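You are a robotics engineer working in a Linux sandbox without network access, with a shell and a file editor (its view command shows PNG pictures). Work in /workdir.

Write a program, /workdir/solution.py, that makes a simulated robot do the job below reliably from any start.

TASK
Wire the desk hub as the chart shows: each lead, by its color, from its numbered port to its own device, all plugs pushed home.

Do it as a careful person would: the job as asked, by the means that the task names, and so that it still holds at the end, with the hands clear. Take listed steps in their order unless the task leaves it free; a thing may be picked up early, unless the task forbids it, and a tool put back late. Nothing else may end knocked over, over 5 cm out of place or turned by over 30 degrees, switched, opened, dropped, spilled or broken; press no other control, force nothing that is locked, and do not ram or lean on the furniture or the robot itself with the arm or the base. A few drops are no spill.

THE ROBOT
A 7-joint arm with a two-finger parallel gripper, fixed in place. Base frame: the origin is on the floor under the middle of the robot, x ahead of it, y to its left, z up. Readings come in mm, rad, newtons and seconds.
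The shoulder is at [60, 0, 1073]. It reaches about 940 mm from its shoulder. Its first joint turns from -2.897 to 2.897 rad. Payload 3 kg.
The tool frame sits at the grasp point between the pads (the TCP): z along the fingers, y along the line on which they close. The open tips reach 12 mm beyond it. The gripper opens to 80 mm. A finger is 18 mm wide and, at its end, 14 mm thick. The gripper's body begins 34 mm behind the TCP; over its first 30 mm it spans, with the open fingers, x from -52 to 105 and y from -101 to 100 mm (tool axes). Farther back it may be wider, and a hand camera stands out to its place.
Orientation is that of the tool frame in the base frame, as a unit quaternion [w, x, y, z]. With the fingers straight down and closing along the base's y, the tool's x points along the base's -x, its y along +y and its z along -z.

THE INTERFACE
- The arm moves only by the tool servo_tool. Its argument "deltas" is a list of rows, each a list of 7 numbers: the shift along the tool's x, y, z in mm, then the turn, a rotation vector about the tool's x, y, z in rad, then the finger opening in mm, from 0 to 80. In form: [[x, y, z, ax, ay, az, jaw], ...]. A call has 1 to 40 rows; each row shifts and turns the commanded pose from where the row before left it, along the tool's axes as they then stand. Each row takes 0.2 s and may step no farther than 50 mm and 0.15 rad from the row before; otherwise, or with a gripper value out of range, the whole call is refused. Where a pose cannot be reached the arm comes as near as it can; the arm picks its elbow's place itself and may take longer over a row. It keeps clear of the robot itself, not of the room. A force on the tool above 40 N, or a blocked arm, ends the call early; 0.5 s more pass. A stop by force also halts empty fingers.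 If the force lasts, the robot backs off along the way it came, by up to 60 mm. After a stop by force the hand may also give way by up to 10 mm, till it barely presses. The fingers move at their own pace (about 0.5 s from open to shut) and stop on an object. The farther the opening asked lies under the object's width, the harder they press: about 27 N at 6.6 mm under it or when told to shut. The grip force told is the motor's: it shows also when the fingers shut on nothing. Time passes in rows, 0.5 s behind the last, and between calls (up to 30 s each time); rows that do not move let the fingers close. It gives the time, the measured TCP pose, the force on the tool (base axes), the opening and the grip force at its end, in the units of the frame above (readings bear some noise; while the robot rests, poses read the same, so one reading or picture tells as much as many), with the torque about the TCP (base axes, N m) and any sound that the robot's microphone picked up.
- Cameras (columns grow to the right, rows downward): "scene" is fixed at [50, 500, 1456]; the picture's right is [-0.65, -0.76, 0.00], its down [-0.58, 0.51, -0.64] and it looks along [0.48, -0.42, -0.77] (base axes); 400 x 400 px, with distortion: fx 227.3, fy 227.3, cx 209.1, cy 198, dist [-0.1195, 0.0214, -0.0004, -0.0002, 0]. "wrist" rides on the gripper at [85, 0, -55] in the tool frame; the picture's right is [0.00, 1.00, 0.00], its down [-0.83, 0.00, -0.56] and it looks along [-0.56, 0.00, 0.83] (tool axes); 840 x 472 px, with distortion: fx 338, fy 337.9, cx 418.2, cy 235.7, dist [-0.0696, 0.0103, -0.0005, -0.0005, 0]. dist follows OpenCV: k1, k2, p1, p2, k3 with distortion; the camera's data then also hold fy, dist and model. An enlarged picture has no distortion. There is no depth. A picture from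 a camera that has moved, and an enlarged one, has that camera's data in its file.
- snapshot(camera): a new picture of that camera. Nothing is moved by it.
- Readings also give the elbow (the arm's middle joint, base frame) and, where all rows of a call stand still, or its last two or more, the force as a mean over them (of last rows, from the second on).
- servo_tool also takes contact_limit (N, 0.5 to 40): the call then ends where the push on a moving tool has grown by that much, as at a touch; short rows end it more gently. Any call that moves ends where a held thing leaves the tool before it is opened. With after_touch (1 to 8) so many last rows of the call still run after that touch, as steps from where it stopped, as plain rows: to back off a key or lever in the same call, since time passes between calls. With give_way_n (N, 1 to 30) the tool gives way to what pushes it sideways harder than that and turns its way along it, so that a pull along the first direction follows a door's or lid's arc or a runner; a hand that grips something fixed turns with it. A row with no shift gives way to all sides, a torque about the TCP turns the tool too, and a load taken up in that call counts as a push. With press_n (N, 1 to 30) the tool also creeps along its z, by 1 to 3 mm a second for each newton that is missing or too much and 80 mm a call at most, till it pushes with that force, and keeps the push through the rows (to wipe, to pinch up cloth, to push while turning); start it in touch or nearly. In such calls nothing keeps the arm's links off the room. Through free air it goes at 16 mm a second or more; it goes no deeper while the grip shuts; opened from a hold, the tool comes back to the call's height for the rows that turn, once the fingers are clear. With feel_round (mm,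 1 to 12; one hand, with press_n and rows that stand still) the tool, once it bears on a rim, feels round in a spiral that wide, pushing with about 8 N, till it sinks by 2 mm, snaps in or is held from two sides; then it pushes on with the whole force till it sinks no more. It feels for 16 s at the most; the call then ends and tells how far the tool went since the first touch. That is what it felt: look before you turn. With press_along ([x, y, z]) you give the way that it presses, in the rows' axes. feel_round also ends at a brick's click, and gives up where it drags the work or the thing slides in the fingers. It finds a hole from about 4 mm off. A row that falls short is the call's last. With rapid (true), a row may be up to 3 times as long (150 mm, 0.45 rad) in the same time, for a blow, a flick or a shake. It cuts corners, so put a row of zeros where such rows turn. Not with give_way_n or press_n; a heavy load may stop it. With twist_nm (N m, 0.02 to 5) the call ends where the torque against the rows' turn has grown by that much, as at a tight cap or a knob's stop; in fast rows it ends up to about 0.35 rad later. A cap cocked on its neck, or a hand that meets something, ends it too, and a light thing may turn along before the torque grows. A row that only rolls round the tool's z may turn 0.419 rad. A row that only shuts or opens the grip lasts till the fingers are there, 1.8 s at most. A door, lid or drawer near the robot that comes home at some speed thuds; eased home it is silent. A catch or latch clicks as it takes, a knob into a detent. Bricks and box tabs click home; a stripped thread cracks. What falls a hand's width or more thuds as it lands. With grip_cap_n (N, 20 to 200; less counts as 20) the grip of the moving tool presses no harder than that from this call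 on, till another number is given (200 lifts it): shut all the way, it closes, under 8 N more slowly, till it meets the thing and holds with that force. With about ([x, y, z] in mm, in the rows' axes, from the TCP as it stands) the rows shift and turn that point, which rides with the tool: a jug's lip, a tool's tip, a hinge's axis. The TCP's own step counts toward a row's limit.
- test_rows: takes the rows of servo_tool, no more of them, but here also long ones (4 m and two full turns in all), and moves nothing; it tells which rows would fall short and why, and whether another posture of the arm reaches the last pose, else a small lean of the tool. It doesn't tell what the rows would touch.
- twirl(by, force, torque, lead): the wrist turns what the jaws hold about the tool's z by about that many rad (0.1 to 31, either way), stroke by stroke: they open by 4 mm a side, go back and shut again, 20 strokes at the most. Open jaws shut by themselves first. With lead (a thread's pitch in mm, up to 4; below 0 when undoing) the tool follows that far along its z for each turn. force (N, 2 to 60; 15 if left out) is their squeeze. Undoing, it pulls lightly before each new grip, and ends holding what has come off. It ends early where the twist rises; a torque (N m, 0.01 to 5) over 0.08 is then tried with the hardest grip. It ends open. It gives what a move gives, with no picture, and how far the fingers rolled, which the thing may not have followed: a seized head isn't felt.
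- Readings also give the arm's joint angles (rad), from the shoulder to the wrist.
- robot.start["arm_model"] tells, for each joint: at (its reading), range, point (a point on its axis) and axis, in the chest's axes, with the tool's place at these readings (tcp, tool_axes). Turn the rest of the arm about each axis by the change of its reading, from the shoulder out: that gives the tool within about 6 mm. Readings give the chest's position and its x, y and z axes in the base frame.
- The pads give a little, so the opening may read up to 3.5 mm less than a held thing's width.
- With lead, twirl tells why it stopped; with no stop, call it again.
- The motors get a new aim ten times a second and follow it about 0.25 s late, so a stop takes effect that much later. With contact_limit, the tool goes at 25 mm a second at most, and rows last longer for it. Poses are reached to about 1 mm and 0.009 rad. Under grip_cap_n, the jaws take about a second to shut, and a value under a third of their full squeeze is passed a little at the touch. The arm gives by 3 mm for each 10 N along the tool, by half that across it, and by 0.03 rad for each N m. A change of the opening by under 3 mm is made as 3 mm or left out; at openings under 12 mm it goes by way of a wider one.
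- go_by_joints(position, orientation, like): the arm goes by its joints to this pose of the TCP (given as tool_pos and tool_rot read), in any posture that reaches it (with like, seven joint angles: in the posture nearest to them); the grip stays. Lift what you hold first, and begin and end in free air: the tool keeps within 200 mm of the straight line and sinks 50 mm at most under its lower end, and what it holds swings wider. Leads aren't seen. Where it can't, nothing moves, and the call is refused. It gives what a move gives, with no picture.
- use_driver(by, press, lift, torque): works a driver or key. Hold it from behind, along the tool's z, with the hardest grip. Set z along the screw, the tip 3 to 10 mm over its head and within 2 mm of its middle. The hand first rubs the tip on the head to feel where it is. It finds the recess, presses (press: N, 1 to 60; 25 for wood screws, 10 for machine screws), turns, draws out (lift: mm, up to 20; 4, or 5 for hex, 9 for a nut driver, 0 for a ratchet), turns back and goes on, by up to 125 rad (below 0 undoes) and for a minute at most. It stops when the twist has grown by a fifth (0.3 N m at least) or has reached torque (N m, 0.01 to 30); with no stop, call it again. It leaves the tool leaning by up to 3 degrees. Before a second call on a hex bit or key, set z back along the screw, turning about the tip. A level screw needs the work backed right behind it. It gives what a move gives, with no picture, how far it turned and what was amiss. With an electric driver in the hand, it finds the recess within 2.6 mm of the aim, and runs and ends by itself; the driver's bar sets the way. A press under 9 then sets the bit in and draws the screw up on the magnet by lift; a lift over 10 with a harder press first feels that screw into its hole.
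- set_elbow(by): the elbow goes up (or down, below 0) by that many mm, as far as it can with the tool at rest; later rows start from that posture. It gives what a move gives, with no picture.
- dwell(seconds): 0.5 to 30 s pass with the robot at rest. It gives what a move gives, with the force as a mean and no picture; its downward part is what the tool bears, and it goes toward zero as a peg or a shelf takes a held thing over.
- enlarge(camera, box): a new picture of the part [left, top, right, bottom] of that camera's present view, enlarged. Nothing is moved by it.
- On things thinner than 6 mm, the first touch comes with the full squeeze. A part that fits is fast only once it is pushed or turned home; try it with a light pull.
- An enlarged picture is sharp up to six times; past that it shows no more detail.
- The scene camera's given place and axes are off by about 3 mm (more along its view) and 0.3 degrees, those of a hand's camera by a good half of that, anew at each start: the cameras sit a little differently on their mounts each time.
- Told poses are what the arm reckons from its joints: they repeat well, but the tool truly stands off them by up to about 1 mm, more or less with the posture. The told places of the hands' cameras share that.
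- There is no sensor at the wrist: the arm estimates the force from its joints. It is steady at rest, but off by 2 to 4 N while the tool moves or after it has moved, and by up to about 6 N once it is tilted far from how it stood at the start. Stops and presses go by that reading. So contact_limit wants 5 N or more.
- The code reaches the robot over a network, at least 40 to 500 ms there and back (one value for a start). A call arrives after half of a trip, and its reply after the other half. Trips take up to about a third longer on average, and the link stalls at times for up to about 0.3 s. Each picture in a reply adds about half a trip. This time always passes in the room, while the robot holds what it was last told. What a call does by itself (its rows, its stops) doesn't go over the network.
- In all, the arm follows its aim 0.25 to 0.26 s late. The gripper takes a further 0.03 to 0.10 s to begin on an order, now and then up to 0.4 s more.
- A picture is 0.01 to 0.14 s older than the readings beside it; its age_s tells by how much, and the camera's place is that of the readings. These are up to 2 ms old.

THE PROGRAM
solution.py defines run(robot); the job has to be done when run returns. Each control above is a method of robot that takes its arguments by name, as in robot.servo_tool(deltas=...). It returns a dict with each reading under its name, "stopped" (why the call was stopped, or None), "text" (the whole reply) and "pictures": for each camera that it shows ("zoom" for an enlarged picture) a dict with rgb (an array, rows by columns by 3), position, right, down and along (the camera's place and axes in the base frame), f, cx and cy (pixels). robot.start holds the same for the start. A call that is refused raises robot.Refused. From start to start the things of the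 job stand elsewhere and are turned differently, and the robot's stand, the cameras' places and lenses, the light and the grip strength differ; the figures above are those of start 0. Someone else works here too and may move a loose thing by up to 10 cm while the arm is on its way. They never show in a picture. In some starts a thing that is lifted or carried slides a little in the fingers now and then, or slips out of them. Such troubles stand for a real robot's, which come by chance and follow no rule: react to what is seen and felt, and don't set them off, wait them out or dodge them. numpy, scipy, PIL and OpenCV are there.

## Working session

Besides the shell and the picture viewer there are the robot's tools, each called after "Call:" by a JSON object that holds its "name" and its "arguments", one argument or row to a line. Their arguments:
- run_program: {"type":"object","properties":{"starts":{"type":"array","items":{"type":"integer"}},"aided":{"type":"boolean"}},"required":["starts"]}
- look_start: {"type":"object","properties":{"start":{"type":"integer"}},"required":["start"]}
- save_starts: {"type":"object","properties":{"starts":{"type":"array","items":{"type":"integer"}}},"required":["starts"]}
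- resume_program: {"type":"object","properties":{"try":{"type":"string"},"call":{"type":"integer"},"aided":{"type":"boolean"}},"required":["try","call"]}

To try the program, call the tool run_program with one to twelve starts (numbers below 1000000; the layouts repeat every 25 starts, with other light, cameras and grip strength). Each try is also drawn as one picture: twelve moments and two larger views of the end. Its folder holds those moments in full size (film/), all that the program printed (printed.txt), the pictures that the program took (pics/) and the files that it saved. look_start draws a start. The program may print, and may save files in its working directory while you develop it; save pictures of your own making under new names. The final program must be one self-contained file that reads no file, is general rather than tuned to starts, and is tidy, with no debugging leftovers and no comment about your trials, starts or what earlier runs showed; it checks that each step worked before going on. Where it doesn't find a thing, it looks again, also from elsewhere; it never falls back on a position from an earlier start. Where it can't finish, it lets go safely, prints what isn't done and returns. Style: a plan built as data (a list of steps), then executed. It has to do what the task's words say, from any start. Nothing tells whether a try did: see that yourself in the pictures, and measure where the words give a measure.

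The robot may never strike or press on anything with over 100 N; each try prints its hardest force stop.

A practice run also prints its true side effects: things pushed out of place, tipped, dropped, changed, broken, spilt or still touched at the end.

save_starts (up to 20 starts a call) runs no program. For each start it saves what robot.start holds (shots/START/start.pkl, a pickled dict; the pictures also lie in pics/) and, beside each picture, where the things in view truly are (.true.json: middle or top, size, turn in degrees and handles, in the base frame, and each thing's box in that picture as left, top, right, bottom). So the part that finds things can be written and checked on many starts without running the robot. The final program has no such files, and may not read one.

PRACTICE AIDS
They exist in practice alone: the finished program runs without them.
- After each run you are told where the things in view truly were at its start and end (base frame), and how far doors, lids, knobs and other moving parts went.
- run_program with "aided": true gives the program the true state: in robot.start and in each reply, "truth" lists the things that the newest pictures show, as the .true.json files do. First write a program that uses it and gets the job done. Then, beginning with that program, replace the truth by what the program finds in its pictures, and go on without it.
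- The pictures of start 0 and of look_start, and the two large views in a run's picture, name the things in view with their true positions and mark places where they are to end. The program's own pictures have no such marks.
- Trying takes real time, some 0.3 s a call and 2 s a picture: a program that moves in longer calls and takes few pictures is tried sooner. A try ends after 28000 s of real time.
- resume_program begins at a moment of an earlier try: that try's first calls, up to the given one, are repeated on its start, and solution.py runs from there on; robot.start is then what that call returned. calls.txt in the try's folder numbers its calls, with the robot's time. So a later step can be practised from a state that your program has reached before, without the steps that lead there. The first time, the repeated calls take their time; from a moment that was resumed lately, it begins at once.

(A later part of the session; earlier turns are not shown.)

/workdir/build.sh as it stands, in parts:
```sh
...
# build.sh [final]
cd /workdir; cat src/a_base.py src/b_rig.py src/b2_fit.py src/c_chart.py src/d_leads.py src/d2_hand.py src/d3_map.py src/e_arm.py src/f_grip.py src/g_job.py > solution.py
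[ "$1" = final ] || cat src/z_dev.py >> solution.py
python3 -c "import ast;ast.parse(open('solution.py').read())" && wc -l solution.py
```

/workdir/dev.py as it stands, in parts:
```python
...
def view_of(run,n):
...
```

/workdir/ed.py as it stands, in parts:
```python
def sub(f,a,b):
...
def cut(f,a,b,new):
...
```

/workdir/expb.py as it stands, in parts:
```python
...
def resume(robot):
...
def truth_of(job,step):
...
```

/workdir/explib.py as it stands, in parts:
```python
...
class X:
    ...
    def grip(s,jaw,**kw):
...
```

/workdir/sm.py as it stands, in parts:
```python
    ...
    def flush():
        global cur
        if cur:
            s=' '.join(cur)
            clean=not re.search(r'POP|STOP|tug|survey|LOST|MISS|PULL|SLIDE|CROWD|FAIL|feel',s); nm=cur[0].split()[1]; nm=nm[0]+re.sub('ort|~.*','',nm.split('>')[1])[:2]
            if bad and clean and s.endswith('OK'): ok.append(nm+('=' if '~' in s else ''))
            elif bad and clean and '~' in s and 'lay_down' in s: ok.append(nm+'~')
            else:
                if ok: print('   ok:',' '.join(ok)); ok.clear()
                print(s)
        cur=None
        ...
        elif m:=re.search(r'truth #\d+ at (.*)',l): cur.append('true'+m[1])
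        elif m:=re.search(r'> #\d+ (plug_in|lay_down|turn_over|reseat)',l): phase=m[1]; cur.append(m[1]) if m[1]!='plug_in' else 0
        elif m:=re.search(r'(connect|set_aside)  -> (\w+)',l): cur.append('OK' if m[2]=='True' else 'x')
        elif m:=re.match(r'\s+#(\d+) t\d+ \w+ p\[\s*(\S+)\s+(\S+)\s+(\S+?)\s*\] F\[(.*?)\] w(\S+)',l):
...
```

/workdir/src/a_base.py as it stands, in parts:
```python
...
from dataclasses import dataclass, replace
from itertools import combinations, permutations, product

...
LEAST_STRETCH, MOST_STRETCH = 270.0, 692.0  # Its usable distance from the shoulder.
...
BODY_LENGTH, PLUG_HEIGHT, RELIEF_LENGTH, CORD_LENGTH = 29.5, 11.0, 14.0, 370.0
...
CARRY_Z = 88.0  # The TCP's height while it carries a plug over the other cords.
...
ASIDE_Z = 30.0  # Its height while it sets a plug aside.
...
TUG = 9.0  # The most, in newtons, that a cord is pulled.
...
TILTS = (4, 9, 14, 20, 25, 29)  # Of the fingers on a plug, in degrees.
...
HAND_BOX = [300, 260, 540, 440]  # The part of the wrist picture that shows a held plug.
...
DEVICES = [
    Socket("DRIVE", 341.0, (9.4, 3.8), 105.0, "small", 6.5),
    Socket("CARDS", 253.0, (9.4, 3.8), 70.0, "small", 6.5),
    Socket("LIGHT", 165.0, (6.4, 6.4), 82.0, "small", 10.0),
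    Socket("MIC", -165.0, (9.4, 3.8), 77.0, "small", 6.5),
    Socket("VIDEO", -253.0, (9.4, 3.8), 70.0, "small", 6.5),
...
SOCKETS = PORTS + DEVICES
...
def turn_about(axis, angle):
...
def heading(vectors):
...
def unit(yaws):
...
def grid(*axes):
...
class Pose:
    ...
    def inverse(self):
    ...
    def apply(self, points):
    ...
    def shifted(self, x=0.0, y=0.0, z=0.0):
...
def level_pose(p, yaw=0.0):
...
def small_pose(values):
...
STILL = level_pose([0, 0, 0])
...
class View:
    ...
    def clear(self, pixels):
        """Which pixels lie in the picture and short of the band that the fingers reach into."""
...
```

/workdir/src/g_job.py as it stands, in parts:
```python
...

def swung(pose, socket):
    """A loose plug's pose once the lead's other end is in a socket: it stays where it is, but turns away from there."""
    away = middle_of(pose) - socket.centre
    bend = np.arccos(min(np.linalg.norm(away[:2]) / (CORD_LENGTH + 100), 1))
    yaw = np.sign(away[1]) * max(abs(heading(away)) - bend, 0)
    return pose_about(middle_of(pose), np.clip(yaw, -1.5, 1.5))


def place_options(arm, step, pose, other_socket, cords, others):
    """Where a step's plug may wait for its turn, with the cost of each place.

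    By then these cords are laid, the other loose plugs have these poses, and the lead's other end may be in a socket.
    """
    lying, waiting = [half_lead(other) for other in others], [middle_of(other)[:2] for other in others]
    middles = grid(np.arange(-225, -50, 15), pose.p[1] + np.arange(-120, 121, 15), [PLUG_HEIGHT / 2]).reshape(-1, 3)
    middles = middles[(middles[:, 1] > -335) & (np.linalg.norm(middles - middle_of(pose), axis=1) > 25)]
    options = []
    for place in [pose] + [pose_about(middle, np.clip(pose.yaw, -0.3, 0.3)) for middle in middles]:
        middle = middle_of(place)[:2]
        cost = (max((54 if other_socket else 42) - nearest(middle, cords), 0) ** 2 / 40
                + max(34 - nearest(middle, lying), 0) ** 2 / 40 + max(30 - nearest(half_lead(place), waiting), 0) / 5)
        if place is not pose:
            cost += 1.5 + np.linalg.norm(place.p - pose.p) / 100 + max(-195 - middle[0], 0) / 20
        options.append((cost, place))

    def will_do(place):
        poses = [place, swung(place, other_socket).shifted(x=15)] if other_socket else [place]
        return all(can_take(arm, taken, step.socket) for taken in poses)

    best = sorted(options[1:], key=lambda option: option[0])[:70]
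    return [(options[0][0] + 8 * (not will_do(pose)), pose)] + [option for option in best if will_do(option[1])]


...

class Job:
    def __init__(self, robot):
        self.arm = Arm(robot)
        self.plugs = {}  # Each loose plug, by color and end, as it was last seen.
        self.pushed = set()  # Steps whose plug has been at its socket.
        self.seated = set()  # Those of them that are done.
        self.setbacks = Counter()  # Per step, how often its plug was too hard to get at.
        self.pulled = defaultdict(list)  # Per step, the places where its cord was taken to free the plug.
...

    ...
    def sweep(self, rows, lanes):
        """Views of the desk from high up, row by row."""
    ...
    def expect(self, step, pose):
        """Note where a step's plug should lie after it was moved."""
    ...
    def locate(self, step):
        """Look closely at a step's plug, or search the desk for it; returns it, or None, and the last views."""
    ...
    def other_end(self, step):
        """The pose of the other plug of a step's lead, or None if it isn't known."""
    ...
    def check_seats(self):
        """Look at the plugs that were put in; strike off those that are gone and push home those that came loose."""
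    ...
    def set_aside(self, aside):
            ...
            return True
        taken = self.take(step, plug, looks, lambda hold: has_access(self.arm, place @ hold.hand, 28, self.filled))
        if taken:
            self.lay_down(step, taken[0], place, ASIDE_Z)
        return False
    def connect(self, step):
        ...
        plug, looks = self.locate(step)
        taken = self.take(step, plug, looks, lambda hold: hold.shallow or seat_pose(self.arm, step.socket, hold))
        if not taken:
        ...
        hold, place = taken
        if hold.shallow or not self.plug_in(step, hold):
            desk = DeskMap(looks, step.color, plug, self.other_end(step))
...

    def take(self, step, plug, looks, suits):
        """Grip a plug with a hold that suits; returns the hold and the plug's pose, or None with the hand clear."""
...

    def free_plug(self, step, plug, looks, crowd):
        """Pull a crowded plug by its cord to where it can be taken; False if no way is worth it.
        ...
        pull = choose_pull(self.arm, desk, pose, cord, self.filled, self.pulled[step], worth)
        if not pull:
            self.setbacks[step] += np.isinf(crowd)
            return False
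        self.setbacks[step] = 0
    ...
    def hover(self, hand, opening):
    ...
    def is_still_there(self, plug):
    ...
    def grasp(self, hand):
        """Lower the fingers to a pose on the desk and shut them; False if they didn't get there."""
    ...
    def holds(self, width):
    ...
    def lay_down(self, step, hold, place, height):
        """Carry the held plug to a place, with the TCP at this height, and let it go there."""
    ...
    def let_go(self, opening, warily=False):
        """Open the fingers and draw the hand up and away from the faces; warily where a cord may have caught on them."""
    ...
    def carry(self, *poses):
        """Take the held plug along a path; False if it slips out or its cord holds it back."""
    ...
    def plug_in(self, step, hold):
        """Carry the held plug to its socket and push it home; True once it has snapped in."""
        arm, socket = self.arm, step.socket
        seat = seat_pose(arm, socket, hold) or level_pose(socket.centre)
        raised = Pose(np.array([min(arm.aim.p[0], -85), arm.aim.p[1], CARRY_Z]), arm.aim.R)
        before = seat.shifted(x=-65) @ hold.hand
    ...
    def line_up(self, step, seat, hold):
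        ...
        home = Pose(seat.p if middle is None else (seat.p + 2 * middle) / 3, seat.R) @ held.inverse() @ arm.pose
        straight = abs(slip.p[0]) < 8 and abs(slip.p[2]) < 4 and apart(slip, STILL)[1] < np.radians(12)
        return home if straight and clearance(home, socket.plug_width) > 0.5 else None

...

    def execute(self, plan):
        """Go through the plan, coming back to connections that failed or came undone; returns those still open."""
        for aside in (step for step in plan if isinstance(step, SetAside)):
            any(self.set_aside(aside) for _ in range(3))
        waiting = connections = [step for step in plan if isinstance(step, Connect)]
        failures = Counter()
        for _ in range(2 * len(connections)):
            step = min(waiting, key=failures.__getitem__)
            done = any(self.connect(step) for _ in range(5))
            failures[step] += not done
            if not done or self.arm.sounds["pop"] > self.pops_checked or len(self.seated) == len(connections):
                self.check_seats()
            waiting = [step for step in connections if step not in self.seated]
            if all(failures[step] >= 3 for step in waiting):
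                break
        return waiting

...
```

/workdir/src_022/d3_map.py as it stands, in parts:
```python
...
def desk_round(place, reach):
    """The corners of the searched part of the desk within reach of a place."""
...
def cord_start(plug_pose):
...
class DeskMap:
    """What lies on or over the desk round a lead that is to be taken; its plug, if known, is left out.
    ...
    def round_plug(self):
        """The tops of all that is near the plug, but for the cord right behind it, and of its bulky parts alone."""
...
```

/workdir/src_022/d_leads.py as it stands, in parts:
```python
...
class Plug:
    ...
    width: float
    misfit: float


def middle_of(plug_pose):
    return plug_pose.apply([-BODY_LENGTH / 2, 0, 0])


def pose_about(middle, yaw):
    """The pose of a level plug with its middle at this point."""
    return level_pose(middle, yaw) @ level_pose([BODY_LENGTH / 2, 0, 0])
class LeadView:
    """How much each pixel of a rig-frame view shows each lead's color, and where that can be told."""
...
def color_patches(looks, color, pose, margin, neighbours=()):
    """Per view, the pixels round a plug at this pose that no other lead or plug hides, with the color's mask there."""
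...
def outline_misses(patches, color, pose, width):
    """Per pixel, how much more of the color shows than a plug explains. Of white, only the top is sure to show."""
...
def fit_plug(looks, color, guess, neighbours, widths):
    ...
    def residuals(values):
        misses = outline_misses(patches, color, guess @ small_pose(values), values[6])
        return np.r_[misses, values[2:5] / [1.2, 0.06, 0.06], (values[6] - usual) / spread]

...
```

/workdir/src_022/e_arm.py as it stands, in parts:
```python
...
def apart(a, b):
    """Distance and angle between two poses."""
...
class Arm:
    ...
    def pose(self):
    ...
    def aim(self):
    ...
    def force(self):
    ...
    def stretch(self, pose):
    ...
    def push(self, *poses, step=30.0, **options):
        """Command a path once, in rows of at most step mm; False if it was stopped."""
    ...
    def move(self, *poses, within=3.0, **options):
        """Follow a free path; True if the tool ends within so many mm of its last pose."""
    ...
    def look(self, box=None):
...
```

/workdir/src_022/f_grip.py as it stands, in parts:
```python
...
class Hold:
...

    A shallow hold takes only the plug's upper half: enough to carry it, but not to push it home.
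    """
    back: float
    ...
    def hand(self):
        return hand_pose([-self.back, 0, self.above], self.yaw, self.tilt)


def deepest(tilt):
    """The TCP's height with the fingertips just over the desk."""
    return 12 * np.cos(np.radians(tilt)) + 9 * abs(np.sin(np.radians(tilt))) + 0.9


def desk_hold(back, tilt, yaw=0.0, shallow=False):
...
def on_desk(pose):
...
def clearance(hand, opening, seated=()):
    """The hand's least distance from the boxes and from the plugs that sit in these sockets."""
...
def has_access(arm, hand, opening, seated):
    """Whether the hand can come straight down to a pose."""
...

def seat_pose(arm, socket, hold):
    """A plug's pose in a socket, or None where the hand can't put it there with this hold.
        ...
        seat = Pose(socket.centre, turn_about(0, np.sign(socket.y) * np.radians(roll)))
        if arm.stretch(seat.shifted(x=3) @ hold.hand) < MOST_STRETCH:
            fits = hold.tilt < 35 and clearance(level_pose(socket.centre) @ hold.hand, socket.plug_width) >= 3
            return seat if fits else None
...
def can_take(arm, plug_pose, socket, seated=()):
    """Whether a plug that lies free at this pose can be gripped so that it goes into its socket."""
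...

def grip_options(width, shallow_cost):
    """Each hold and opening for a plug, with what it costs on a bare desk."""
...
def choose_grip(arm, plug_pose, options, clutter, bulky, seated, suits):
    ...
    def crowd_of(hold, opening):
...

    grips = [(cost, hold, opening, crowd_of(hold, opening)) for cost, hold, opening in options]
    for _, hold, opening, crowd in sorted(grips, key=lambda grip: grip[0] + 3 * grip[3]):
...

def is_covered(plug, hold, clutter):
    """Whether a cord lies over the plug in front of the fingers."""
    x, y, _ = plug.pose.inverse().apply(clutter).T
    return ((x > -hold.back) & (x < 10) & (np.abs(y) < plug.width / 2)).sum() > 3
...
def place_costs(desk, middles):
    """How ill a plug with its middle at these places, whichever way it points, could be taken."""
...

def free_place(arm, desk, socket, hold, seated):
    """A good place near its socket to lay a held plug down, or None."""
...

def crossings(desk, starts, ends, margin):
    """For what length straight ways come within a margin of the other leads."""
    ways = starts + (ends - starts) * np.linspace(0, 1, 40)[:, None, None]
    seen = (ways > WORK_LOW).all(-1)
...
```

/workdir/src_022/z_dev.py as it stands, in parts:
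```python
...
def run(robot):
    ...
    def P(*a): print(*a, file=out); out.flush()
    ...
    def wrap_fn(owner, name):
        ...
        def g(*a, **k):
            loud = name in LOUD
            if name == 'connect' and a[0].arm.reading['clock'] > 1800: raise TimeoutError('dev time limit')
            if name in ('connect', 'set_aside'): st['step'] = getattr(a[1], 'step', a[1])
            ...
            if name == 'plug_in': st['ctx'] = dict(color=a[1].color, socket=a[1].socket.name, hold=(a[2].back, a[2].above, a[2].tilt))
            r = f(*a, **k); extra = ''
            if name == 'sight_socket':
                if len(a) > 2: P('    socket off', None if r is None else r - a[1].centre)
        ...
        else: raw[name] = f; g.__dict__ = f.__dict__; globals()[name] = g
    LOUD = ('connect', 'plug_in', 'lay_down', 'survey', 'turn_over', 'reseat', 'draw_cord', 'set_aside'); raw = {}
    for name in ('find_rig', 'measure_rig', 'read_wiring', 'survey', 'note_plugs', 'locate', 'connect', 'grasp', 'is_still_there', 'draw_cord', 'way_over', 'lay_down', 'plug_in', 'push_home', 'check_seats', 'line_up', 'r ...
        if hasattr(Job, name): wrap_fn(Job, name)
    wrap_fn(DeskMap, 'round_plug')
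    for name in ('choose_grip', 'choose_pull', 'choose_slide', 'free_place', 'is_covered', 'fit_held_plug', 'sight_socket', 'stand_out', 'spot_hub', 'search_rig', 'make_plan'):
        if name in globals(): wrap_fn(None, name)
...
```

View /workdir/view/a.png

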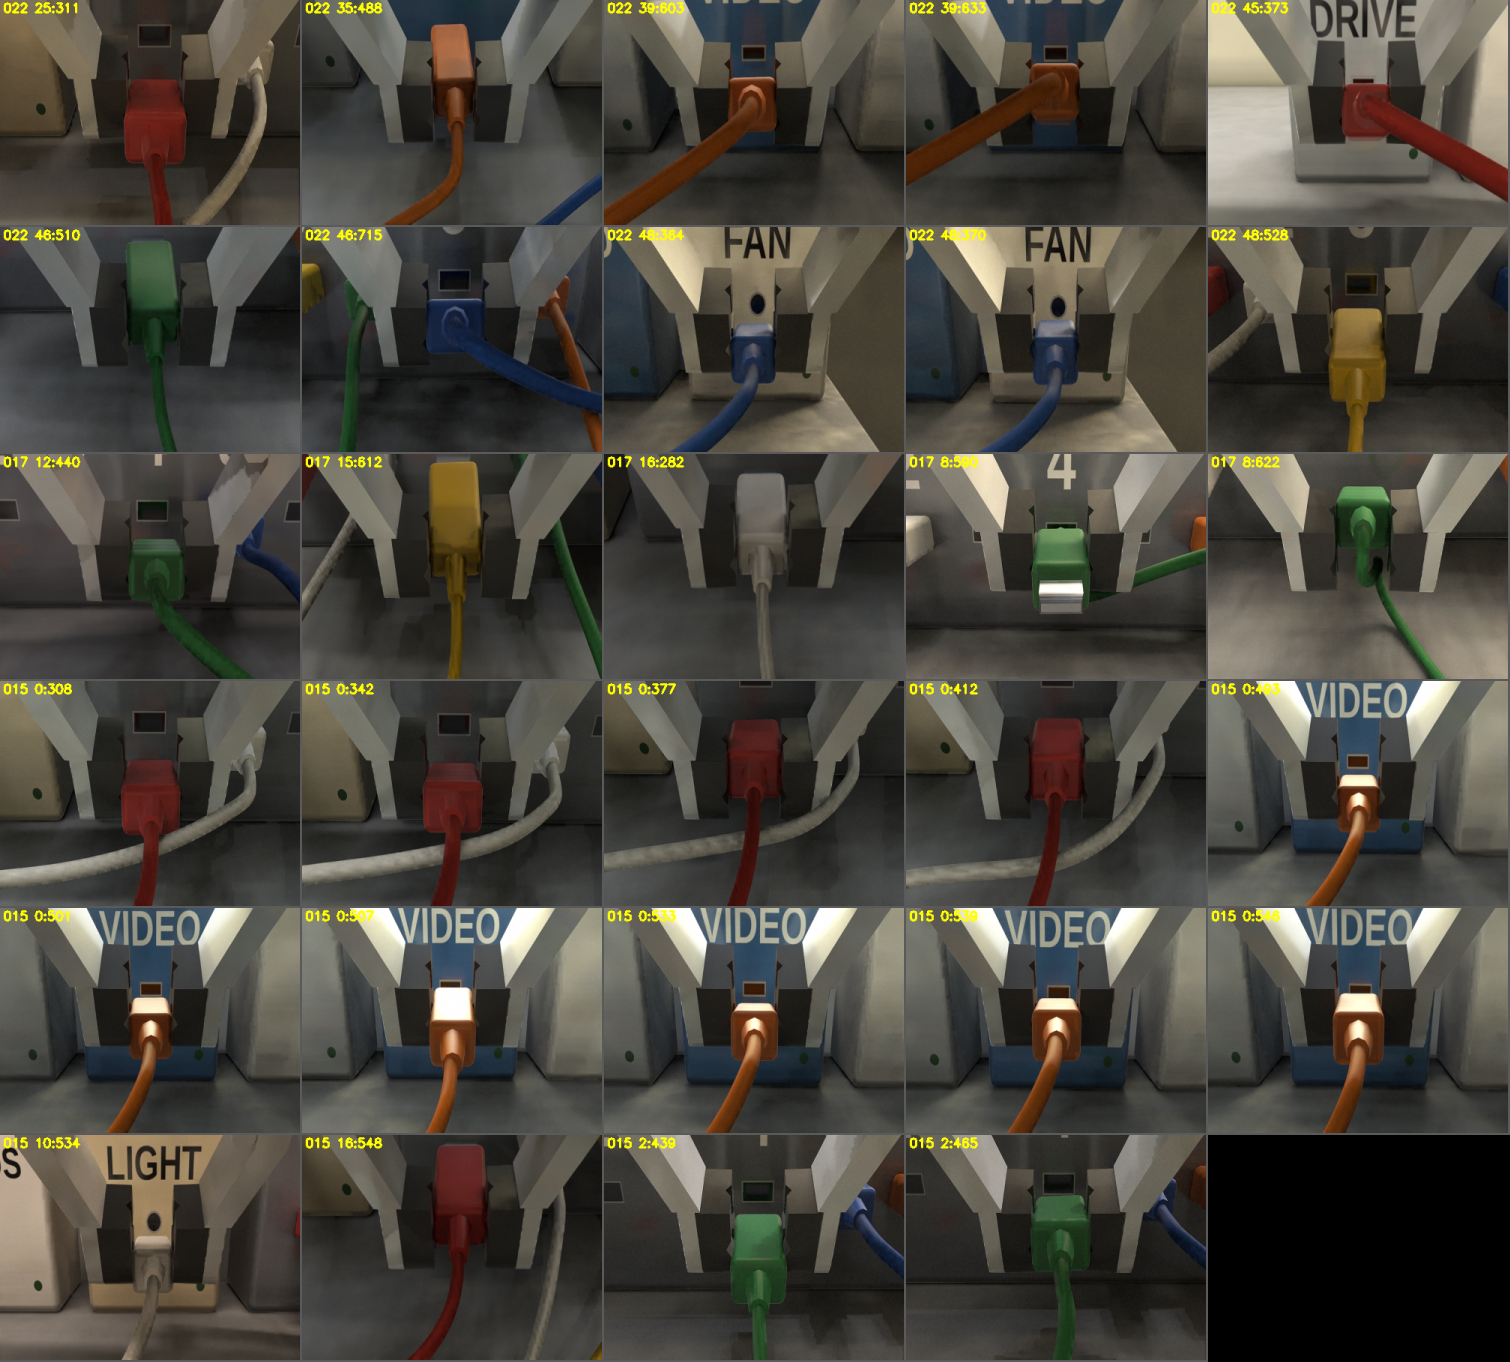

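```bash
cd /workdir && cat > x3.py <<'E'
def run(robot):
    name,job,step,hold=resume(robot); arm=job.arm; W=step.socket.plug_width
    place=level_pose({'35':[-105,20,5.5],'42':[-115,60,5.5],'46':[-105,-50,5.5]}[name[9:11]])
    job.lay_down(step,hold,place,CARRY_Z)
    for n,(slack,over) in enumerate([(45,0),(15,0),(0,0),(0,0)]):
        plug,looks=job.locate(step); T=truth_of(job,step)
        place=on_desk(plug.pose); hold=desk_hold(18,4); hand=place@hold.hand
        ok=job.hover(hand,W+12) and job.grasp(hand); print(n,T,'grip',ok,arm.width)
        arm.move(arm.aim.shifted(z=4)); arm.look(HAND_BOX)
        if job.holds(W): print('plug_in',job.plug_in(step,hold)); break
        anchor=cord_start(job.other_end(step)); away=cord_start(place)-anchor; yaw=heading(away); span=np.linalg.norm(away)
        def at(d,z): return (level_pose([*anchor+unit(yaw)*(d+43.5),5.5+z],yaw)@hold.hand)
        a=arm.move(at(span,12),step=15,contact_limit=6); b=arm.push(at(max(span,370-slack),12),step=3,contact_limit=5)
        d=np.linalg.norm(cord_start(arm.pose@hold.hand.inverse())-anchor); print('   span',round(span),'->',round(d),a,b,arm.force.round(1)); arm.look(HAND_BOX)
        arm.push(at(d-12,0.5),step=4,contact_limit=6); job.expect(step,arm.pose@hold.hand.inverse()); job.let_go(W+10)
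    job.let_go(W+5)
E
python3 expb.py x3.py 022_start35:540 022_start42:529 022_start46:392 >/dev/null
```

```text
(no output)
```

Call:
{"name": "resume_program", "arguments": {
  "try": "022_start35",
  "call": 540,
  "aided": true
}}

```text
start 35: the program ran to its end; ended at 953 s after 56 calls; force stops 0; side effects: none; picture: runs/028_start35/film.png
truly, at the start (base frame, mm): red lead middle [189.0, 396.0, 742.0]; red wide plug middle [243.0, 506.0, 745.0], turned -12.0 degrees; red small plug middle [185.0, 518.0, 745.0], turned -12.0 degrees; yellow lead middle [-18.0, 469.0, 742.0]; yellow wide plug middle [9.0, 590.0, 745.0], turned 1.0 degrees; yellow small plug middle [-51.0, 587.0, 745.0], turned 1.0 degrees; white lead middle [66.0, 494.0, 742.0]; white wide plug middle [123.0, 604.0, 745.0], turned -13.0 degrees; white small plug middle [65.0, 618.0, 745.0], turned -13.0 degrees; green lead middle [544.0, 439.0, 742.0]; green wide plug middle [519.0, 559.0, 745.0], turned -2.0 degrees; green small plug middle [579.0, 556.0, 745.0], turned -2.0 degrees; orange lead middle [267.0, 496.0, 742.0]; orange wide plug middle [249.0, 622.0, 745.0], turned -34.0 degrees; orange small plug middle [298.0, 588.0, 745.0], turned -34.0 degrees; blue lead middle [483.0, 502.0, 742.0]
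truly, at the end (base frame, mm): red lead middle [47.0, 542.0, 757.0]; red wide plug middle [175.0, 640.0, 776.0], turned 0.0 degrees; red small plug middle [-81.0, 639.0, 776.0], turned 1.0 degrees; yellow lead middle [-16.0, 443.0, 742.0]; yellow wide plug middle [9.0, 590.0, 745.0], turned 1.0 degrees; yellow small plug middle [-99.0, 521.0, 745.0], turned 9.0 degrees; white lead middle [91.0, 461.0, 742.0]; white wide plug middle [123.0, 603.0, 745.0], turned -7.0 degrees; white small plug middle [51.0, 552.0, 745.0], turned -15.0 degrees; green lead middle [352.0, 527.0, 755.0]; green wide plug middle [277.0, 640.0, 776.0], turned 0.0 degrees; green small plug middle [425.0, 639.0, 776.0], turned 0.0 degrees; orange lead middle [463.0, 518.0, 752.0]; orange wide plug middle [338.0, 583.0, 755.0], turned 3.0 degrees; orange small plug middle [513.0, 639.0, 776.0], turned 0.0 degrees; blue lead middle [448.0, 553.0, 755.0]
0 (array([-119.7,   21.8,    7.7]), 0, 90) grip True 18.2
   span 296 -> 325 True True [0.5 0.6 0.5]
1 (array([-165.6,   67.9,    8.7]), 86, 75) grip True 16.1
plug_in False
```

Call:
{"name": "resume_program", "arguments": {
  "try": "022_start46",
  "call": 392,
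  "aided": true
}}

```text
start 46: the program ran to its end; ended at 896 s after 116 calls; force stops 0; side effects: none; picture: runs/029_start46/film.png
truly, at the start (base frame, mm): red lead middle [509.0, 171.0, 742.0]; red wide plug middle [598.0, 256.0, 745.0], turned -32.0 degrees; red small plug middle [547.0, 287.0, 745.0], turned -32.0 degrees; yellow lead middle [267.0, 238.0, 742.0]; yellow wide plug middle [388.0, 260.0, 745.0], turned -65.0 degrees; yellow small plug middle [362.0, 314.0, 745.0], turned -65.0 degrees; white lead middle [392.0, 334.0, 743.0]; white wide plug middle [489.0, 412.0, 745.0], turned -31.0 degrees; white small plug middle [438.0, 443.0, 745.0], turned -31.0 degrees; green lead middle [744.0, -79.0, 742.0]; green wide plug middle [769.0, 42.0, 745.0], turned -26.0 degrees; green small plug middle [822.0, 14.0, 745.0], turned -26.0 degrees; orange lead middle [598.0, 60.0, 743.0]; orange wide plug middle [597.0, 183.0, 745.0], turned -14.0 degrees; orange small plug middle [656.0, 169.0, 745.0], turned -14.0 degrees; blue lead middle [582.0, 45.0, 744.0]
truly, at the end (base frame, mm): red lead middle [415.0, 351.0, 757.0]; red wide plug middle [577.0, 329.0, 776.0], turned -45.0 degrees; yellow lead middle [208.0, 275.0, 742.0]; yellow wide plug middle [332.0, 303.0, 745.0], turned -66.0 degrees; white lead middle [331.0, 342.0, 743.0]; white wide plug middle [468.0, 375.0, 745.0], turned -64.0 degrees; green lead middle [688.0, -154.0, 742.0]; green wide plug middle [704.0, -23.0, 745.0], turned -14.0 degrees; green small plug middle [758.0, -65.0, 745.0], turned -23.0 degrees; orange lead middle [682.0, 94.0, 761.0]; orange wide plug middle [697.0, 209.0, 776.0], turned -45.0 degrees; orange small plug middle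 [815.0, 89.0, 776.0], turned -46.0 degrees; blue lead middle [717.0, 62.0, 757.0]; blue wide plug middle [673.0, 233.0, 776.0], turned -45.0 degrees; blue small plug middle [878.0, 28.0, 776.0], turned -46.0 degrees; wiring chart middle [817.0, 363.0, 912.0], turned -54.0 degrees
0 (array([-110.8,  -49.3,    8.7]), 44, 90) grip True 18.7
   span 286 -> 325 True True [0.9 0.5 0.2]
1 (array([-140.5,  -42.2,    9.7]), 100, 85) grip True 18.6
   span 287 -> 356 True True [ 1.9 -1.1 -0.2]
2 (array([-154. ,  -31.6,    9.7]), 106, 84) grip True 17.9
   span 300 -> 370 True True [ 2.5 -1.1  0.6]
3 (array([-162.5,  -24.5,    7.7]), 111, 83) grip True 16.2
plug_in True
```

```bash
cd /workdir && cat > t24.py <<'E'
# desk-level pitch and height against truth, with loose priors
from dev import *
import re,random
from multiprocessing import Pool
def cases():
    out=[]
    for d in sorted(glob.glob('runs/022_start*')+glob.glob('runs/017_start*')+glob.glob('runs/015_start*')):
        L=open(d+'/log.txt').read(); seen=set()
        for m in re.finditer(r'locate  -> \[Plug\((\w+) \[\s*(\S+)\s+(\S+)\s+(\S+?)\s*\]@(\S+) w(\S+) m(\S+) roll(\S+) pitch(\S+)\) \[v(\d+) v(\d+) v(\d+)\]\].*\n.*truth #(\d+) in plug axes \[\s*(\S+)\s+(\S+)\s+(\S+?)\s*\] dyaw \S+ tilt (\d+)([\s\S]*?)(?=\n> )',L):
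            key=(m[1],round(float(m[2])/8),round(float(m[3])/8))
            if key in seen or int(m[13])<int(m[10]) or abs(float(m[15]))>4: continue
            seen.add(key); h=re.search(r'#(\d+) is_still',m[18])
            out.append((d[5:],m[1],[float(m[i]) for i in (2,3,4,5)],float(m[6]),[int(m[i]) for i in (10,11,12)],h and int(h[1]),90-int(m[17]),-float(m[9])))
    random.seed(1); return [c for c in out if abs(c[6])>3 or random.random()<.12]
def one(c):
    r,col,p,w,ns,h,true,old=c; W=17 if w>15.5 else 14; res=[]
    for views in (ns,ns+[h] if h else ns):
        looks=[LeadView(view_of(r,n)) for n in views]; guess=level_pose([*p[:2],5.5],np.radians(p[3])); P=color_patches(looks,col,guess,8)
        def resid(v): return np.r_[outline_misses(P,col,guess@small_pose(v),v[6]),v[2:5]/[1.5,.06,.25],(v[6]-W+.6)/.4]
        f=least_squares(resid,[0]*6+[W-.6],x_scale=[1,1,1,.1,.1,.05,1],ftol=1e-3,max_nfev=20); res.append((np.degrees(f.x[4]),f.x[2],np.mean(f.fun**2)))
    return c,res
if __name__=='__main__':
    R=Pool(2).map(one,cases(),2); pickle.dump(R,open('/tmp/t24.pkl','wb'))
    for c,res in sorted(R,key=lambda x:x[0][6]):
        if abs(c[6])>3 or abs(res[1][0])>4: print(c[0][:3],c[0][9:],c[4][0],c[1][:3],'true',c[6],'old',c[7],'new %.0f z%.1f m%.3f'%res[0],'| hover %.0f z%.1f m%.3f'%res[1] if c[5] else '')
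    F=np.array([[c[7],res[0][0],res[1][0]] for c,res in R if abs(c[6])<=1]); print(len(F),F.mean(0),F.std(0))
E
python3 t24.py
```

```text
017 8 555 gre true -6 old 1.0 new 1 z1.7 m0.073 | hover -2 z2.1 m0.086
015 16 531 red true -5 old 1.0 new 1 z4.0 m0.008 | hover -0 z4.7 m0.007
015 8 260 red true -5 old 0.0 new -1 z3.0 m0.030 | hover -4 z4.0 m0.031
017 8 507 whi true 0 old 3.0 new 4 z-0.7 m0.003 | hover 4 z-0.7 m0.003
017 8 1131 gre true 0 old -0.0 new -0 z3.7 m0.039 | hover -7 z5.2 m0.050
022 45 108 gre true 0 old 2.0 new 4 z-0.5 m0.002 | hover 4 z-1.0 m0.007
015 8 182 whi true 1 old 4.0 new 5 z-0.4 m0.003 
022 44 201 whi true 1 old 3.0 new 4 z-0.3 m0.003 | hover 4 z-0.4 m0.003
022 44 220 whi true 2 old 4.0 new 4 z-0.0 m0.003 
015 14 616 whi true 3 old 4.0 new 4 z0.2 m0.002 | hover 5 z0.2 m0.002
017 8 696 gre true 4 old 2.0 new 4 z0.1 m0.003 | hover 4 z-0.2 m0.003
022 42 600 yel true 4 old 4.0 new 4 z2.9 m0.007 
015 16 157 ora true 5 old 4.0 new 5 z-0.0 m0.005 
015 7 431 red true 5 old 5.0 new 7 z0.9 m0.008 | hover 4 z0.8 m0.007
015 7 770 red true 5 old 4.0 new 5 z0.1 m0.004 
015 9 128 gre true 5 old 5.0 new 7 z-0.5 m0.004 
017 7 519 red true 5 old 3.0 new 7 z0.0 m0.010 | hover 3 z0.1 m0.008
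015 16 500 red true 6 old 4.0 new 6 z-0.3 m0.005 
022 45 153 red true 6 old 4.0 new 6 z0.4 m0.005 
022 35 498 ora true 7 old 4.0 new 6 z0.4 m0.003 | hover 4 z0.9 m0.004
015 0 285 red true 8 old 4.0 new 8 z-0.1 m0.006 | hover 7 z-0.1 m0.007
015 10 178 ora true 8 old 6.0 new 7 z0.7 m0.005 
017 12 419 gre true 8 old 5.0 new 9 z-0.3 m0.007 | hover 6 z0.6 m0.008
022 39 516 blu true 8 old 6.0 new 3 z2.2 m0.133 
015 16 233 red true 9 old 7.0 new 8 z-0.1 m0.005 
015 18 237 ora true 9 old 6.0 new 7 z0.5 m0.003 
017 16 180 red true 9 old 6.0 new 8 z-0.5 m0.004 
022 35 172 ora true 9 old 7.0 new 8 z1.1 m0.005 
017 12 516 ora true 10 old 8.0 new 8 z4.7 m0.016 | hover 4 z5.8 m0.027
015 0 388 red true 11 old 8.0 new 11 z0.6 m0.007 | hover 10 z0.5 m0.008
022 39 643 ora true 11 old 9.0 new 8 z2.1 m0.018 | hover 4 z3.0 m0.027
015 0 319 red true 12 old 9.0 new 12 z0.0 m0.004 | hover 9 z0.3 m0.012
015 0 353 red true 12 old 9.0 new 12 z0.2 m0.004 | hover 10 z0.5 m0.005
022 35 530 ora true 12 old 9.0 new 9 z2.0 m0.010 | hover 9 z1.6 m0.009
022 45 352 red true 13 old 9.0 new 9 z-0.3 m0.004 | hover 8 z-0.6 m0.013
022 39 583 ora true 15 old 11.0 new 11 z0.8 m0.006 | hover 10 z1.1 m0.013
017 8 600 gre true 18 old 11.0 new 15 z1.4 m0.016 | hover 15 z0.9 m0.020
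015 12 449 ora true 22 old 15.0 new 17 z2.0 m0.008 
015 12 473 ora true 22 old 15.0 new 18 z2.2 m0.009 
022 39 613 ora true 22 old 14.0 new 18 z0.3 m0.014 | hover 16 z0.3 m0.031
104 [0.88 1.1  1.37] [0.78 1.16 1.57]
```

```bash
cd /workdir && cat > /tmp/c.py <<'E'
import sys; sys.path.insert(0,'/workdir')
from dev import *
for s in SOCKETS[:1]+DEVICES:
    print(s.name)
    for sh in (0,1):
      print('  ',' | '.join(' '.join('%4.1f'%clearance(level_pose(s.centre)@desk_hold(b,t,shallow=sh).hand,s.plug_width) for t in TILTS) for b in (15,17,20,23,28)))
E
python3 /tmp/c.py; cat ed.py; (time python3 t16.py old 022) 2>&1 | grep -v "^$\|user\|sys"
```

```text
port 1
   -2.6  0.6  3.4  2.4  1.8  1.3 | -0.6  2.6  5.4  4.4  3.8  3.3 |  2.4  5.6  8.4  7.4  6.8  6.3 |  5.4  8.6 11.4 10.4  9.8  9.3 | 10.4 13.6 16.4 15.4 14.8 14.3
    1.8  3.9  3.4  2.4  1.8  1.3 |  1.8  3.9  5.4  4.4  3.8  3.3 |  2.4  5.6  8.4  7.4  6.8  6.3 |  5.4  8.6 11.4 10.4  9.8  9.3 | 10.4 13.6 16.4 15.4 14.8 14.3
DRIVE
   -13.3 -9.6 -6.4 -3.3 -1.2  1.3 | -13.3 -9.6 -6.4 -3.3 -0.2  3.3 | -13.3 -9.6 -6.4 -2.2  2.8  5.8 | -13.3 -9.5 -4.9  0.8  3.8  5.8 | -12.5 -7.8 -3.5  0.8  3.8  5.8
   -8.8 -5.1 -1.9  1.2  1.8  1.3 | -8.8 -5.1 -1.9  1.2  3.3  3.3 | -8.8 -5.1 -1.9  1.2  3.3  6.3 | -8.8 -5.1 -1.9  1.2  5.8  9.3 | -8.8 -4.5  0.1  5.3  8.3 10.3
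CARDS
   -2.6  0.6  3.4  2.4  1.8  1.3 | -0.6  2.6  5.4  4.4  3.8  3.3 |  2.4  5.6  8.4  7.4  6.8  6.3 |  5.4  8.6 11.4 10.4  9.8  9.3 | 10.4 13.6 16.4 15.4 14.8 14.3
   -2.6  0.6  3.4  2.4  1.8  1.3 | -0.6  2.6  5.4  4.4  3.8  3.3 |  2.4  5.6  8.4  7.4  6.8  6.3 |  5.4  8.6 11.4 10.4  9.8  9.3 | 10.4 13.6 16.4 15.4 14.8 14.3
LIGHT
   -2.6  0.6  3.4  2.4  1.8  1.3 | -0.6  2.6  5.4  4.4  3.8  3.3 |  2.4  5.6  8.4  7.4  6.8  6.3 |  5.4  8.6 11.4 10.4  9.8  9.3 |  8.8 11.3 13.4 15.4 14.8 14.3
    1.8  3.9  3.4  2.4  1.8  1.3 |  1.8  3.9  5.4  4.4  3.8  3.3 |  2.4  5.6  8.4  7.4  6.8  6.3 |  5.4  8.6 11.4 10.4  9.8  9.3 | 10.4 13.6 16.4 15.4 14.8 14.3
MIC
    2.3  4.2  3.4  2.4  1.8  1.3 |  2.3  4.4  5.4  4.4  3.8  3.3 |  2.4  5.6  8.4  7.4  6.8  6.3 |  5.4  8.6 11.4 10.4  9.8  9.3 | 10.4 13.6 16.4 15.4 14.8 14.3
    5.2  4.2  3.4  2.4  1.8  1.3 |  6.8  6.2  5.4  4.4  3.8  3.3 |  6.8  8.9  8.4  7.4  6.8  6.3 |  6.8  8.9 11.4 10.4  9.8  9.3 | 10.4 13.6 16.4 15.4 14.8 14.3
VIDEO
   -2.6  0.6  3.4  2.4  1.8  1.3 | -0.6  2.6  5.4  4.4  3.8  3.3 |  2.4  5.6  8.4  7.4  6.8  6.3 |  5.4  8.6 11.4 10.4  9.8  9.3 | 10.4 13.6 16.4 15.4 14.8 14.3
   -2.6  0.6  3.4  2.4  1.8  1.3 | -0.6  2.6  5.4  4.4  3.8  3.3 |  2.4  5.6  8.4  7.4  6.8  6.3 |  5.4  8.6 11.4 10.4  9.8  9.3 | 10.4 13.6 16.4 15.4 14.8 14.3
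FAN
   -32.5 -27.8 -23.5 -18.5 -13.1 -8.7 | -31.7 -27.3 -22.6 -16.5 -11.1 -6.7 | -28.7 -24.3 -19.6 -13.5 -8.1 -3.7 | -25.7 -21.3 -16.6 -10.5 -5.1 -0.7 | -20.7 -16.3 -11.6 -5.5 -0.1  4.3
   -28.0 -23.3 -19.0 -14.7 -11.7 -8.7 | -28.0 -23.3 -19.0 -14.7 -11.1 -6.7 | -28.0 -23.3 -19.0 -13.5 -8.1 -3.7 | -25.7 -21.3 -16.6 -10.5 -5.1 -0.7 | -20.7 -16.3 -11.6 -5.5 -0.1  4.3
def sub(f,a,b):
    f='/workdir/src/'+f; s=open(f).read(); assert s.count(a)==1,(f,a,s.count(a)); open(f,'w').write(s.replace(a,b))
def cut(f,a,b,new):
    f='/workdir/src/'+f; s=open(f).read(); assert s.count(a)==1,(f,a); i=s.index(a); j=s.index(b,i) if b else len(s); open(f,'w').write(s[:i]+new+s[j:])
67 plugs 91 good 88 near 90 false 1 width ok 87
real	0m25.247s
```

```bash
cd /workdir && cat > /tmp/e.py <<'E'
import sys; sys.path.insert(0,'/workdir')
from ed import *
sub('d_leads.py',"values[2:5] / [1.2, 0.06, 0.06]","values[2:5] / [1.2, 0.06, 0.2]")
sub('d_leads.py','''    misfit: float

''','''    misfit: float

    @property
    def dip(self):
        """By what angle a kink in its cord makes it lie nose down; zero where that is too little to be sure."""
        angle = -np.arcsin(self.pose.R[2, 0])
        return angle if angle > np.radians(5) else 0.0

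''')
sub('f_grip.py','''    A shallow hold takes only the plug's upper half: enough to carry it, but not to push it home.
''','''    A shallow hold takes only the plug's upper half, so the fingertips stay above cords that lie beside it.
''')
sub('f_grip.py','''self.yaw, self.tilt)

''','''self.yaw, self.tilt)

    def dipped(self, dip):
        """The hold that this one comes to on a plug that lies nose down by an angle."""
        x, _, z = np.array([-self.back, 0, self.above]) @ turn_about(1, dip)
        return replace(self, back=-x, above=z, tilt=self.tilt + np.degrees(dip))

''')
cut('f_grip.py','def grip_options','    raised =','''def grip_options(width, dip, shallow_cost):
    """Each hold and opening for a plug, with what it costs on a bare desk."""
    for back, tilt, degrees, gap in product((15, 17, 20, 23, 26, 28, 30), TILTS, (0, -12, 12, -26, 26), (6, 10, 14)):
        cost = max((back - 20) / 5, (20 - back) / 3) * (1 + abs(degrees) / 26) + abs(degrees) / 6 + (14 - gap) / 8
        yaw = np.radians(degrees)
        opening = (width + 18 * abs(np.sin(yaw))) / np.cos(yaw) + gap
        yield cost + abs(tilt + np.degrees(dip) - 20) / 10, desk_hold(back, tilt, yaw), opening
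        if back < 25:
            yield cost + shallow_cost + abs(tilt - 9) / 12, desk_hold(back, tilt, yaw, shallow=True), opening


def choose_grip(arm, plug_pose, options, clutter, bulky, seated, drawback):
    """The best option, given each hold's drawback for its purpose: hold, opening and crowding (endless if there is none)."""
''')
cut('f_grip.py','    grips = [(cost','\n\ndef is_covered','''    drawback = cache(drawback)
    grips = [(cost + drawback(replace(hold, yaw=0.0)), hold, opening, crowd_of(hold, opening)) for cost, hold, opening in options]
    for cost, hold, opening, crowd in sorted(grips, key=lambda grip: grip[0] + 3 * grip[3]):
        if cost < np.inf and has_access(arm, plug_pose @ hold.hand, opening, seated):
            return hold, opening, crowd
    return None, 0.0, np.inf
''')
sub('a_base.py','from itertools','from functools import cache\nfrom itertools')
cut('f_grip.py','def free_place','\n\ndef crossings','''def swung(middle, other_end):
    """The pose that a loose plug takes at a place: it turns away from the lead's other end as the cord gets tauter."""
    away = (middle - other_end)[:2]
    bend = np.arccos(min(np.linalg.norm(away) / (CORD_LENGTH + 100), 1))
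    yaw = np.sign(away[1]) * max(abs(heading(away)) - bend, 0)
    return pose_about(middle, np.clip(yaw, -1.5, 1.5))


def free_place(arm, desk, socket, hold, seated):
    """A good place near the hand to lay its plug down, or None."""
    middles = grid(np.arange(-230, -90, 10), np.arange(-320, 401, 10), [PLUG_HEIGHT / 2]).reshape(-1, 3)
    costs = place_costs(desk, middles[:, :2]) + np.linalg.norm(middles - arm.pose.p, axis=1) / 80
    places = (swung(middle, desk.fellow.p) if desk.fellow else pose_about(middle, 0) for middle in middles[np.argsort(costs)[:80]])
    return next((place for place in places
                 if has_access(arm, place @ hold.hand, 28, seated) and can_take(arm, place, socket, seated)), None)


def choose_stretch(arm, desk, socket, hold, seated):
    """Three poses of the held plug in line with its cord: as near as it is now, with the cord taut, and laid down."""
    anchor = cord_start(desk.fellow)
    away = cord_start(arm.pose @ hold.hand.inverse()) - anchor

    def in_line(yaw, span):
        return level_pose([*anchor + (span + BODY_LENGTH + RELIEF_LENGTH) * unit(yaw), PLUG_HEIGHT / 2], yaw)

    def cost(option):
        yaw, span = option
        return place_costs(desk, middle_of(in_line(yaw, span))[:2]) + 3 * abs(yaw - heading(away)) - span / 30

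    for yaw, span in sorted(product(np.radians(np.arange(-130, 131, 4)), CORD_LENGTH - np.arange(20, 150, 15)), key=cost)[:200]:
        poses = [in_line(yaw, length) for length in (min(np.linalg.norm(away), span), CORD_LENGTH, span)]
        if all(has_access(arm, pose @ hold.hand, 28, seated) for pose in poses) and can_take(arm, poses[-1], socket, seated):
            return poses
    return None
''')
cut('g_job.py','def swung','def place_options','')
sub('g_job.py','swung(place, other_socket).shifted','swung(middle_of(place), other_socket.centre).shifted')
sub('g_job.py','''class Job:
''','''class Postponed(Exception):
    """A step has to wait until others have changed how the leads lie."""


class Job:
''')
sub('g_job.py','''        self.setbacks = Counter()''','''        self.failures = Counter()  # Per step, how many rounds of attempts have come to nothing.
        self.setbacks = Counter()''')
sub('g_job.py','''        taken = self.take(step, plug, looks, lambda hold: has_access(self.arm, place @ hold.hand, 28, self.filled))
''','''        taken = self.take(step, plug, looks,
                          lambda hold: 0 if has_access(self.arm, place @ hold.hand, 28, self.filled) else np.inf)
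''')
sub('g_job.py','''lambda hold: hold.shallow or seat_pose(self.arm, step.socket, hold))''','''lambda hold: 0 if seat_pose(self.arm, step.socket, hold.dipped(plug.dip)) else 6)''')
sub('g_job.py','''        if hold.shallow or not self.plug_in(step, hold):''','''        if not self.plug_in(step, hold.dipped(plug.dip)):''')
cut('g_job.py','    def take(self','    def free_plug','''    def take(self, step, plug, looks, drawback):
        """Grip a plug; returns the hold and the plug's pose, or None with the hand clear."""
        arm, width = self.arm, step.socket.plug_width
        if not plug:
            self.free_plug(step, None, looks, np.inf)
            return None
        place, middle = on_desk(plug.pose), middle_of(plug.pose)
        clutter, bulky = DeskMap(looks, step.color, plug, None, *desk_round(middle, 110)).round_plug()
        options = grip_options(width, plug.dip, shallow_cost=-2 if self.setbacks[step] == 1 else 3)
        hold, opening, crowd = choose_grip(arm, place, options, clutter, bulky, self.filled, drawback)
        if crowd + 1.5 * self.setbacks[step] > 3 + 2 * len(self.pulled[step]):
            looks = looks + self.sweep([-320], middle[1] + np.array([-140, 0, 140]))
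            if self.free_plug(step, plug, looks, crowd):
                return None
        if crowd > (40 if self.failures[step] else 10):
            self.setbacks[step] += 1
            raise Postponed
        if self.hover(place @ hold.hand, opening) and self.is_still_there(plug) and self.grasp(place @ hold.hand):
            x, _, z = place.inverse().apply(arm.pose.p)
            hold = replace(hold, back=-x, above=z, yaw=0.0)
            if self.holds(width):
                self.setbacks[step] = 0
                if is_covered(plug, hold, clutter):
                    place = place @ level_pose([-32, 0, 0])
                    arm.push(arm.aim.shifted(*place.R @ [-32, 0, 1.5]), step=8, contact_limit=TUG)
                return hold, place
            if 9 < arm.width < width + 3.5 and self.setbacks[step]:
                self.straighten(step, hold, DeskMap(looks, step.color, plug, self.other_end(step)))
                return None
        self.setbacks[step] += 1
        self.let_go(opening, warily=True)
        return None

    def straighten(self, step, hold, desk):
        """Draw the cord of a plug that lay on its edge taut, which takes out the kink that rolled it, and lay it down."""
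        arm, anchored = self.arm, any(done.color == step.color for done in self.seated)
        poses = desk.fellow and (anchored or self.failures[step]) and choose_stretch(arm, desk, step.socket, hold, self.filled)
        if not poses:
            self.setbacks[step] += 1
            self.let_go(arm.width + 8, warily=True)
            raise Postponed
        near, taut, place = poses
        if self.carry(arm.aim.shifted(z=15), near.shifted(z=15) @ hold.hand):
            arm.push(taut.shifted(z=15) @ hold.hand, step=3, contact_limit=5)
        stretched = on_desk(arm.pose @ hold.hand.inverse()) @ level_pose([-15, 0, 0])
        self.setbacks[step] = 0
        self.lay_down(step, hold, min(place, stretched, key=lambda pose: desk.span(pose.p[:2])), ASIDE_Z)

''')
sub('g_job.py','''        if not pull:
            self.setbacks[step] += np.isinf(crowd)
''','''        if not pull:
            self.setbacks[step] += not plug
''')
sub('g_job.py','''        seat = seat_pose(arm, socket, hold) or level_pose(socket.centre)
        raised''','''        seat = seat_pose(arm, socket, hold, 1.0)
        if not seat:
            return False
        raised''')
sub('f_grip.py','def seat_pose(arm, socket, hold):','def seat_pose(arm, socket, hold, margin=3.0):')
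sub('f_grip.py','''        if arm.stretch(seat.shifted(x=3) @ hold.hand) < MOST_STRETCH:
            fits = hold.tilt < 35 and clearance(level_pose(socket.centre) @ hold.hand, socket.plug_width) >= 3''','''        if arm.stretch(seat.shifted(x=margin) @ hold.hand) < MOST_STRETCH:
            fits = hold.tilt < 35 and clearance(level_pose(socket.centre) @ hold.hand, socket.plug_width) >= margin''')
sub('g_job.py','''abs(slip.p[2]) < 4 and apart(slip, STILL)[1] < np.radians(12)
        return home if straight and clearance(home, socket.plug_width) > 0.5 else None''','''abs(slip.p[2]) < 6.5 and apart(slip, STILL)[1] < np.radians(15)
        return home if straight and clearance(home, socket.plug_width) > -1 else None''')
cut('g_job.py','    def execute','\n\ndef run','''    def execute(self, plan):
        """Go through the plan, coming back to connections that failed or came undone; returns those still open."""
        for aside in (step for step in plan if isinstance(step, SetAside)):
            attempt(self.set_aside, aside, 3)
        waiting = connections = [step for step in plan if isinstance(step, Connect)]
        for _ in range(3 * len(connections)):
            step = min(waiting, key=self.failures.__getitem__)
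            done = attempt(self.connect, step, 5)
            self.failures[step] += not done
            if self.arm.sounds["pop"] > self.pops_checked or len(self.seated) == len(connections) or step in self.pushed - self.seated:
                self.check_seats()
            waiting = [step for step in connections if step not in self.seated]
            if all(self.failures[step] >= 5 for step in waiting):
                break
        return waiting
''')
sub('g_job.py','''class Job:
''','''def attempt(action, step, times):
    """Try a step up to so many times; True once it has worked."""
    try:
        return any(action(step) for _ in range(times))
    except Postponed:
        return False


class Job:
''')
sub('z_dev.py',"'reseat', 'draw_cord', 'set_aside'); raw","'reseat', 'draw_cord', 'set_aside', 'straighten'); raw")
sub('z_dev.py',"'carry', 'set_aside'):","'carry', 'set_aside', 'straighten'):")
sub('z_dev.py',"'free_place', 'is_cov","'free_place', 'choose_stretch', 'is_cov")
sub('z_dev.py',"            r = f(*a, **k); extra = ''\n","""            try: r = f(*a, **k); extra = ''
            except Postponed:
                if name in ('connect', 'set_aside'): P(f'  < #{st["n"]} {name}  -> Postponed')
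                raise
""")
sub('z_dev.py',"> 1800: raise","> 2200: raise")
E
python3 /tmp/e.py && sed -i "s/(plug_in|lay_down|turn_over|reseat)/(plug_in|lay_down|straighten|reseat)/; s/cur.append('OK' if m\[2\]=='True' else 'x')/cur.append({'True':'OK','False':'x'}.get(m[2],'POSTPONED'))/; s/POP|STOP|tug/POP|STOP|POST|dip|S |tug/" sm.py && python3 - <<'E'
s=open('/workdir/sm.py').read()
s=s.replace("""w(\\S+) m(\\S+)',l): cur.append(f'({float(m[1]):.0f},{float(m[2]):.0f},{float(m[3]):.0f}@{m[4]} m{m[6][1:]})')""","""w(\\S+) m(\\S+) roll\\S+ pitch(-?\\d+)',l): cur.append(f'({float(m[1]):.0f},{float(m[2]):.0f},{float(m[3]):.0f}@{m[4]} m{m[6][1:]}'+(f' dip{m[7][1:]})' if int(m[7])<-5 else ')'))""")
open('/workdir/sm.py','w').write(s)
E
python3 t16.py new 022; ./build.sh; awk 'length>128' src/[a-g]*.py | wc -l
```

```text
67 plugs 91 good 89 near 90 false 1 width ok 87
1785 solution.py
4
```

```bash
cd /workdir && cat > x4.py <<'E'
def run(robot):
    name,job,step,hold=resume(robot); arm=job.arm
    place=level_pose({'35':[-105,20,5.5],'42':[-115,60,5.5],'46':[-105,-50,5.5]}[name[9:11]])
    job.lay_down(step,hold,place,CARRY_Z)
    for n in range(3):
        done=attempt(job.connect,step,5); job.failures[step]+=1; print(n,done)
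        if done: break
E
python3 expb.py x4.py 022_start35:540 022_start42:529 022_start46:392 >/dev/null
```

```text
(no output)
```

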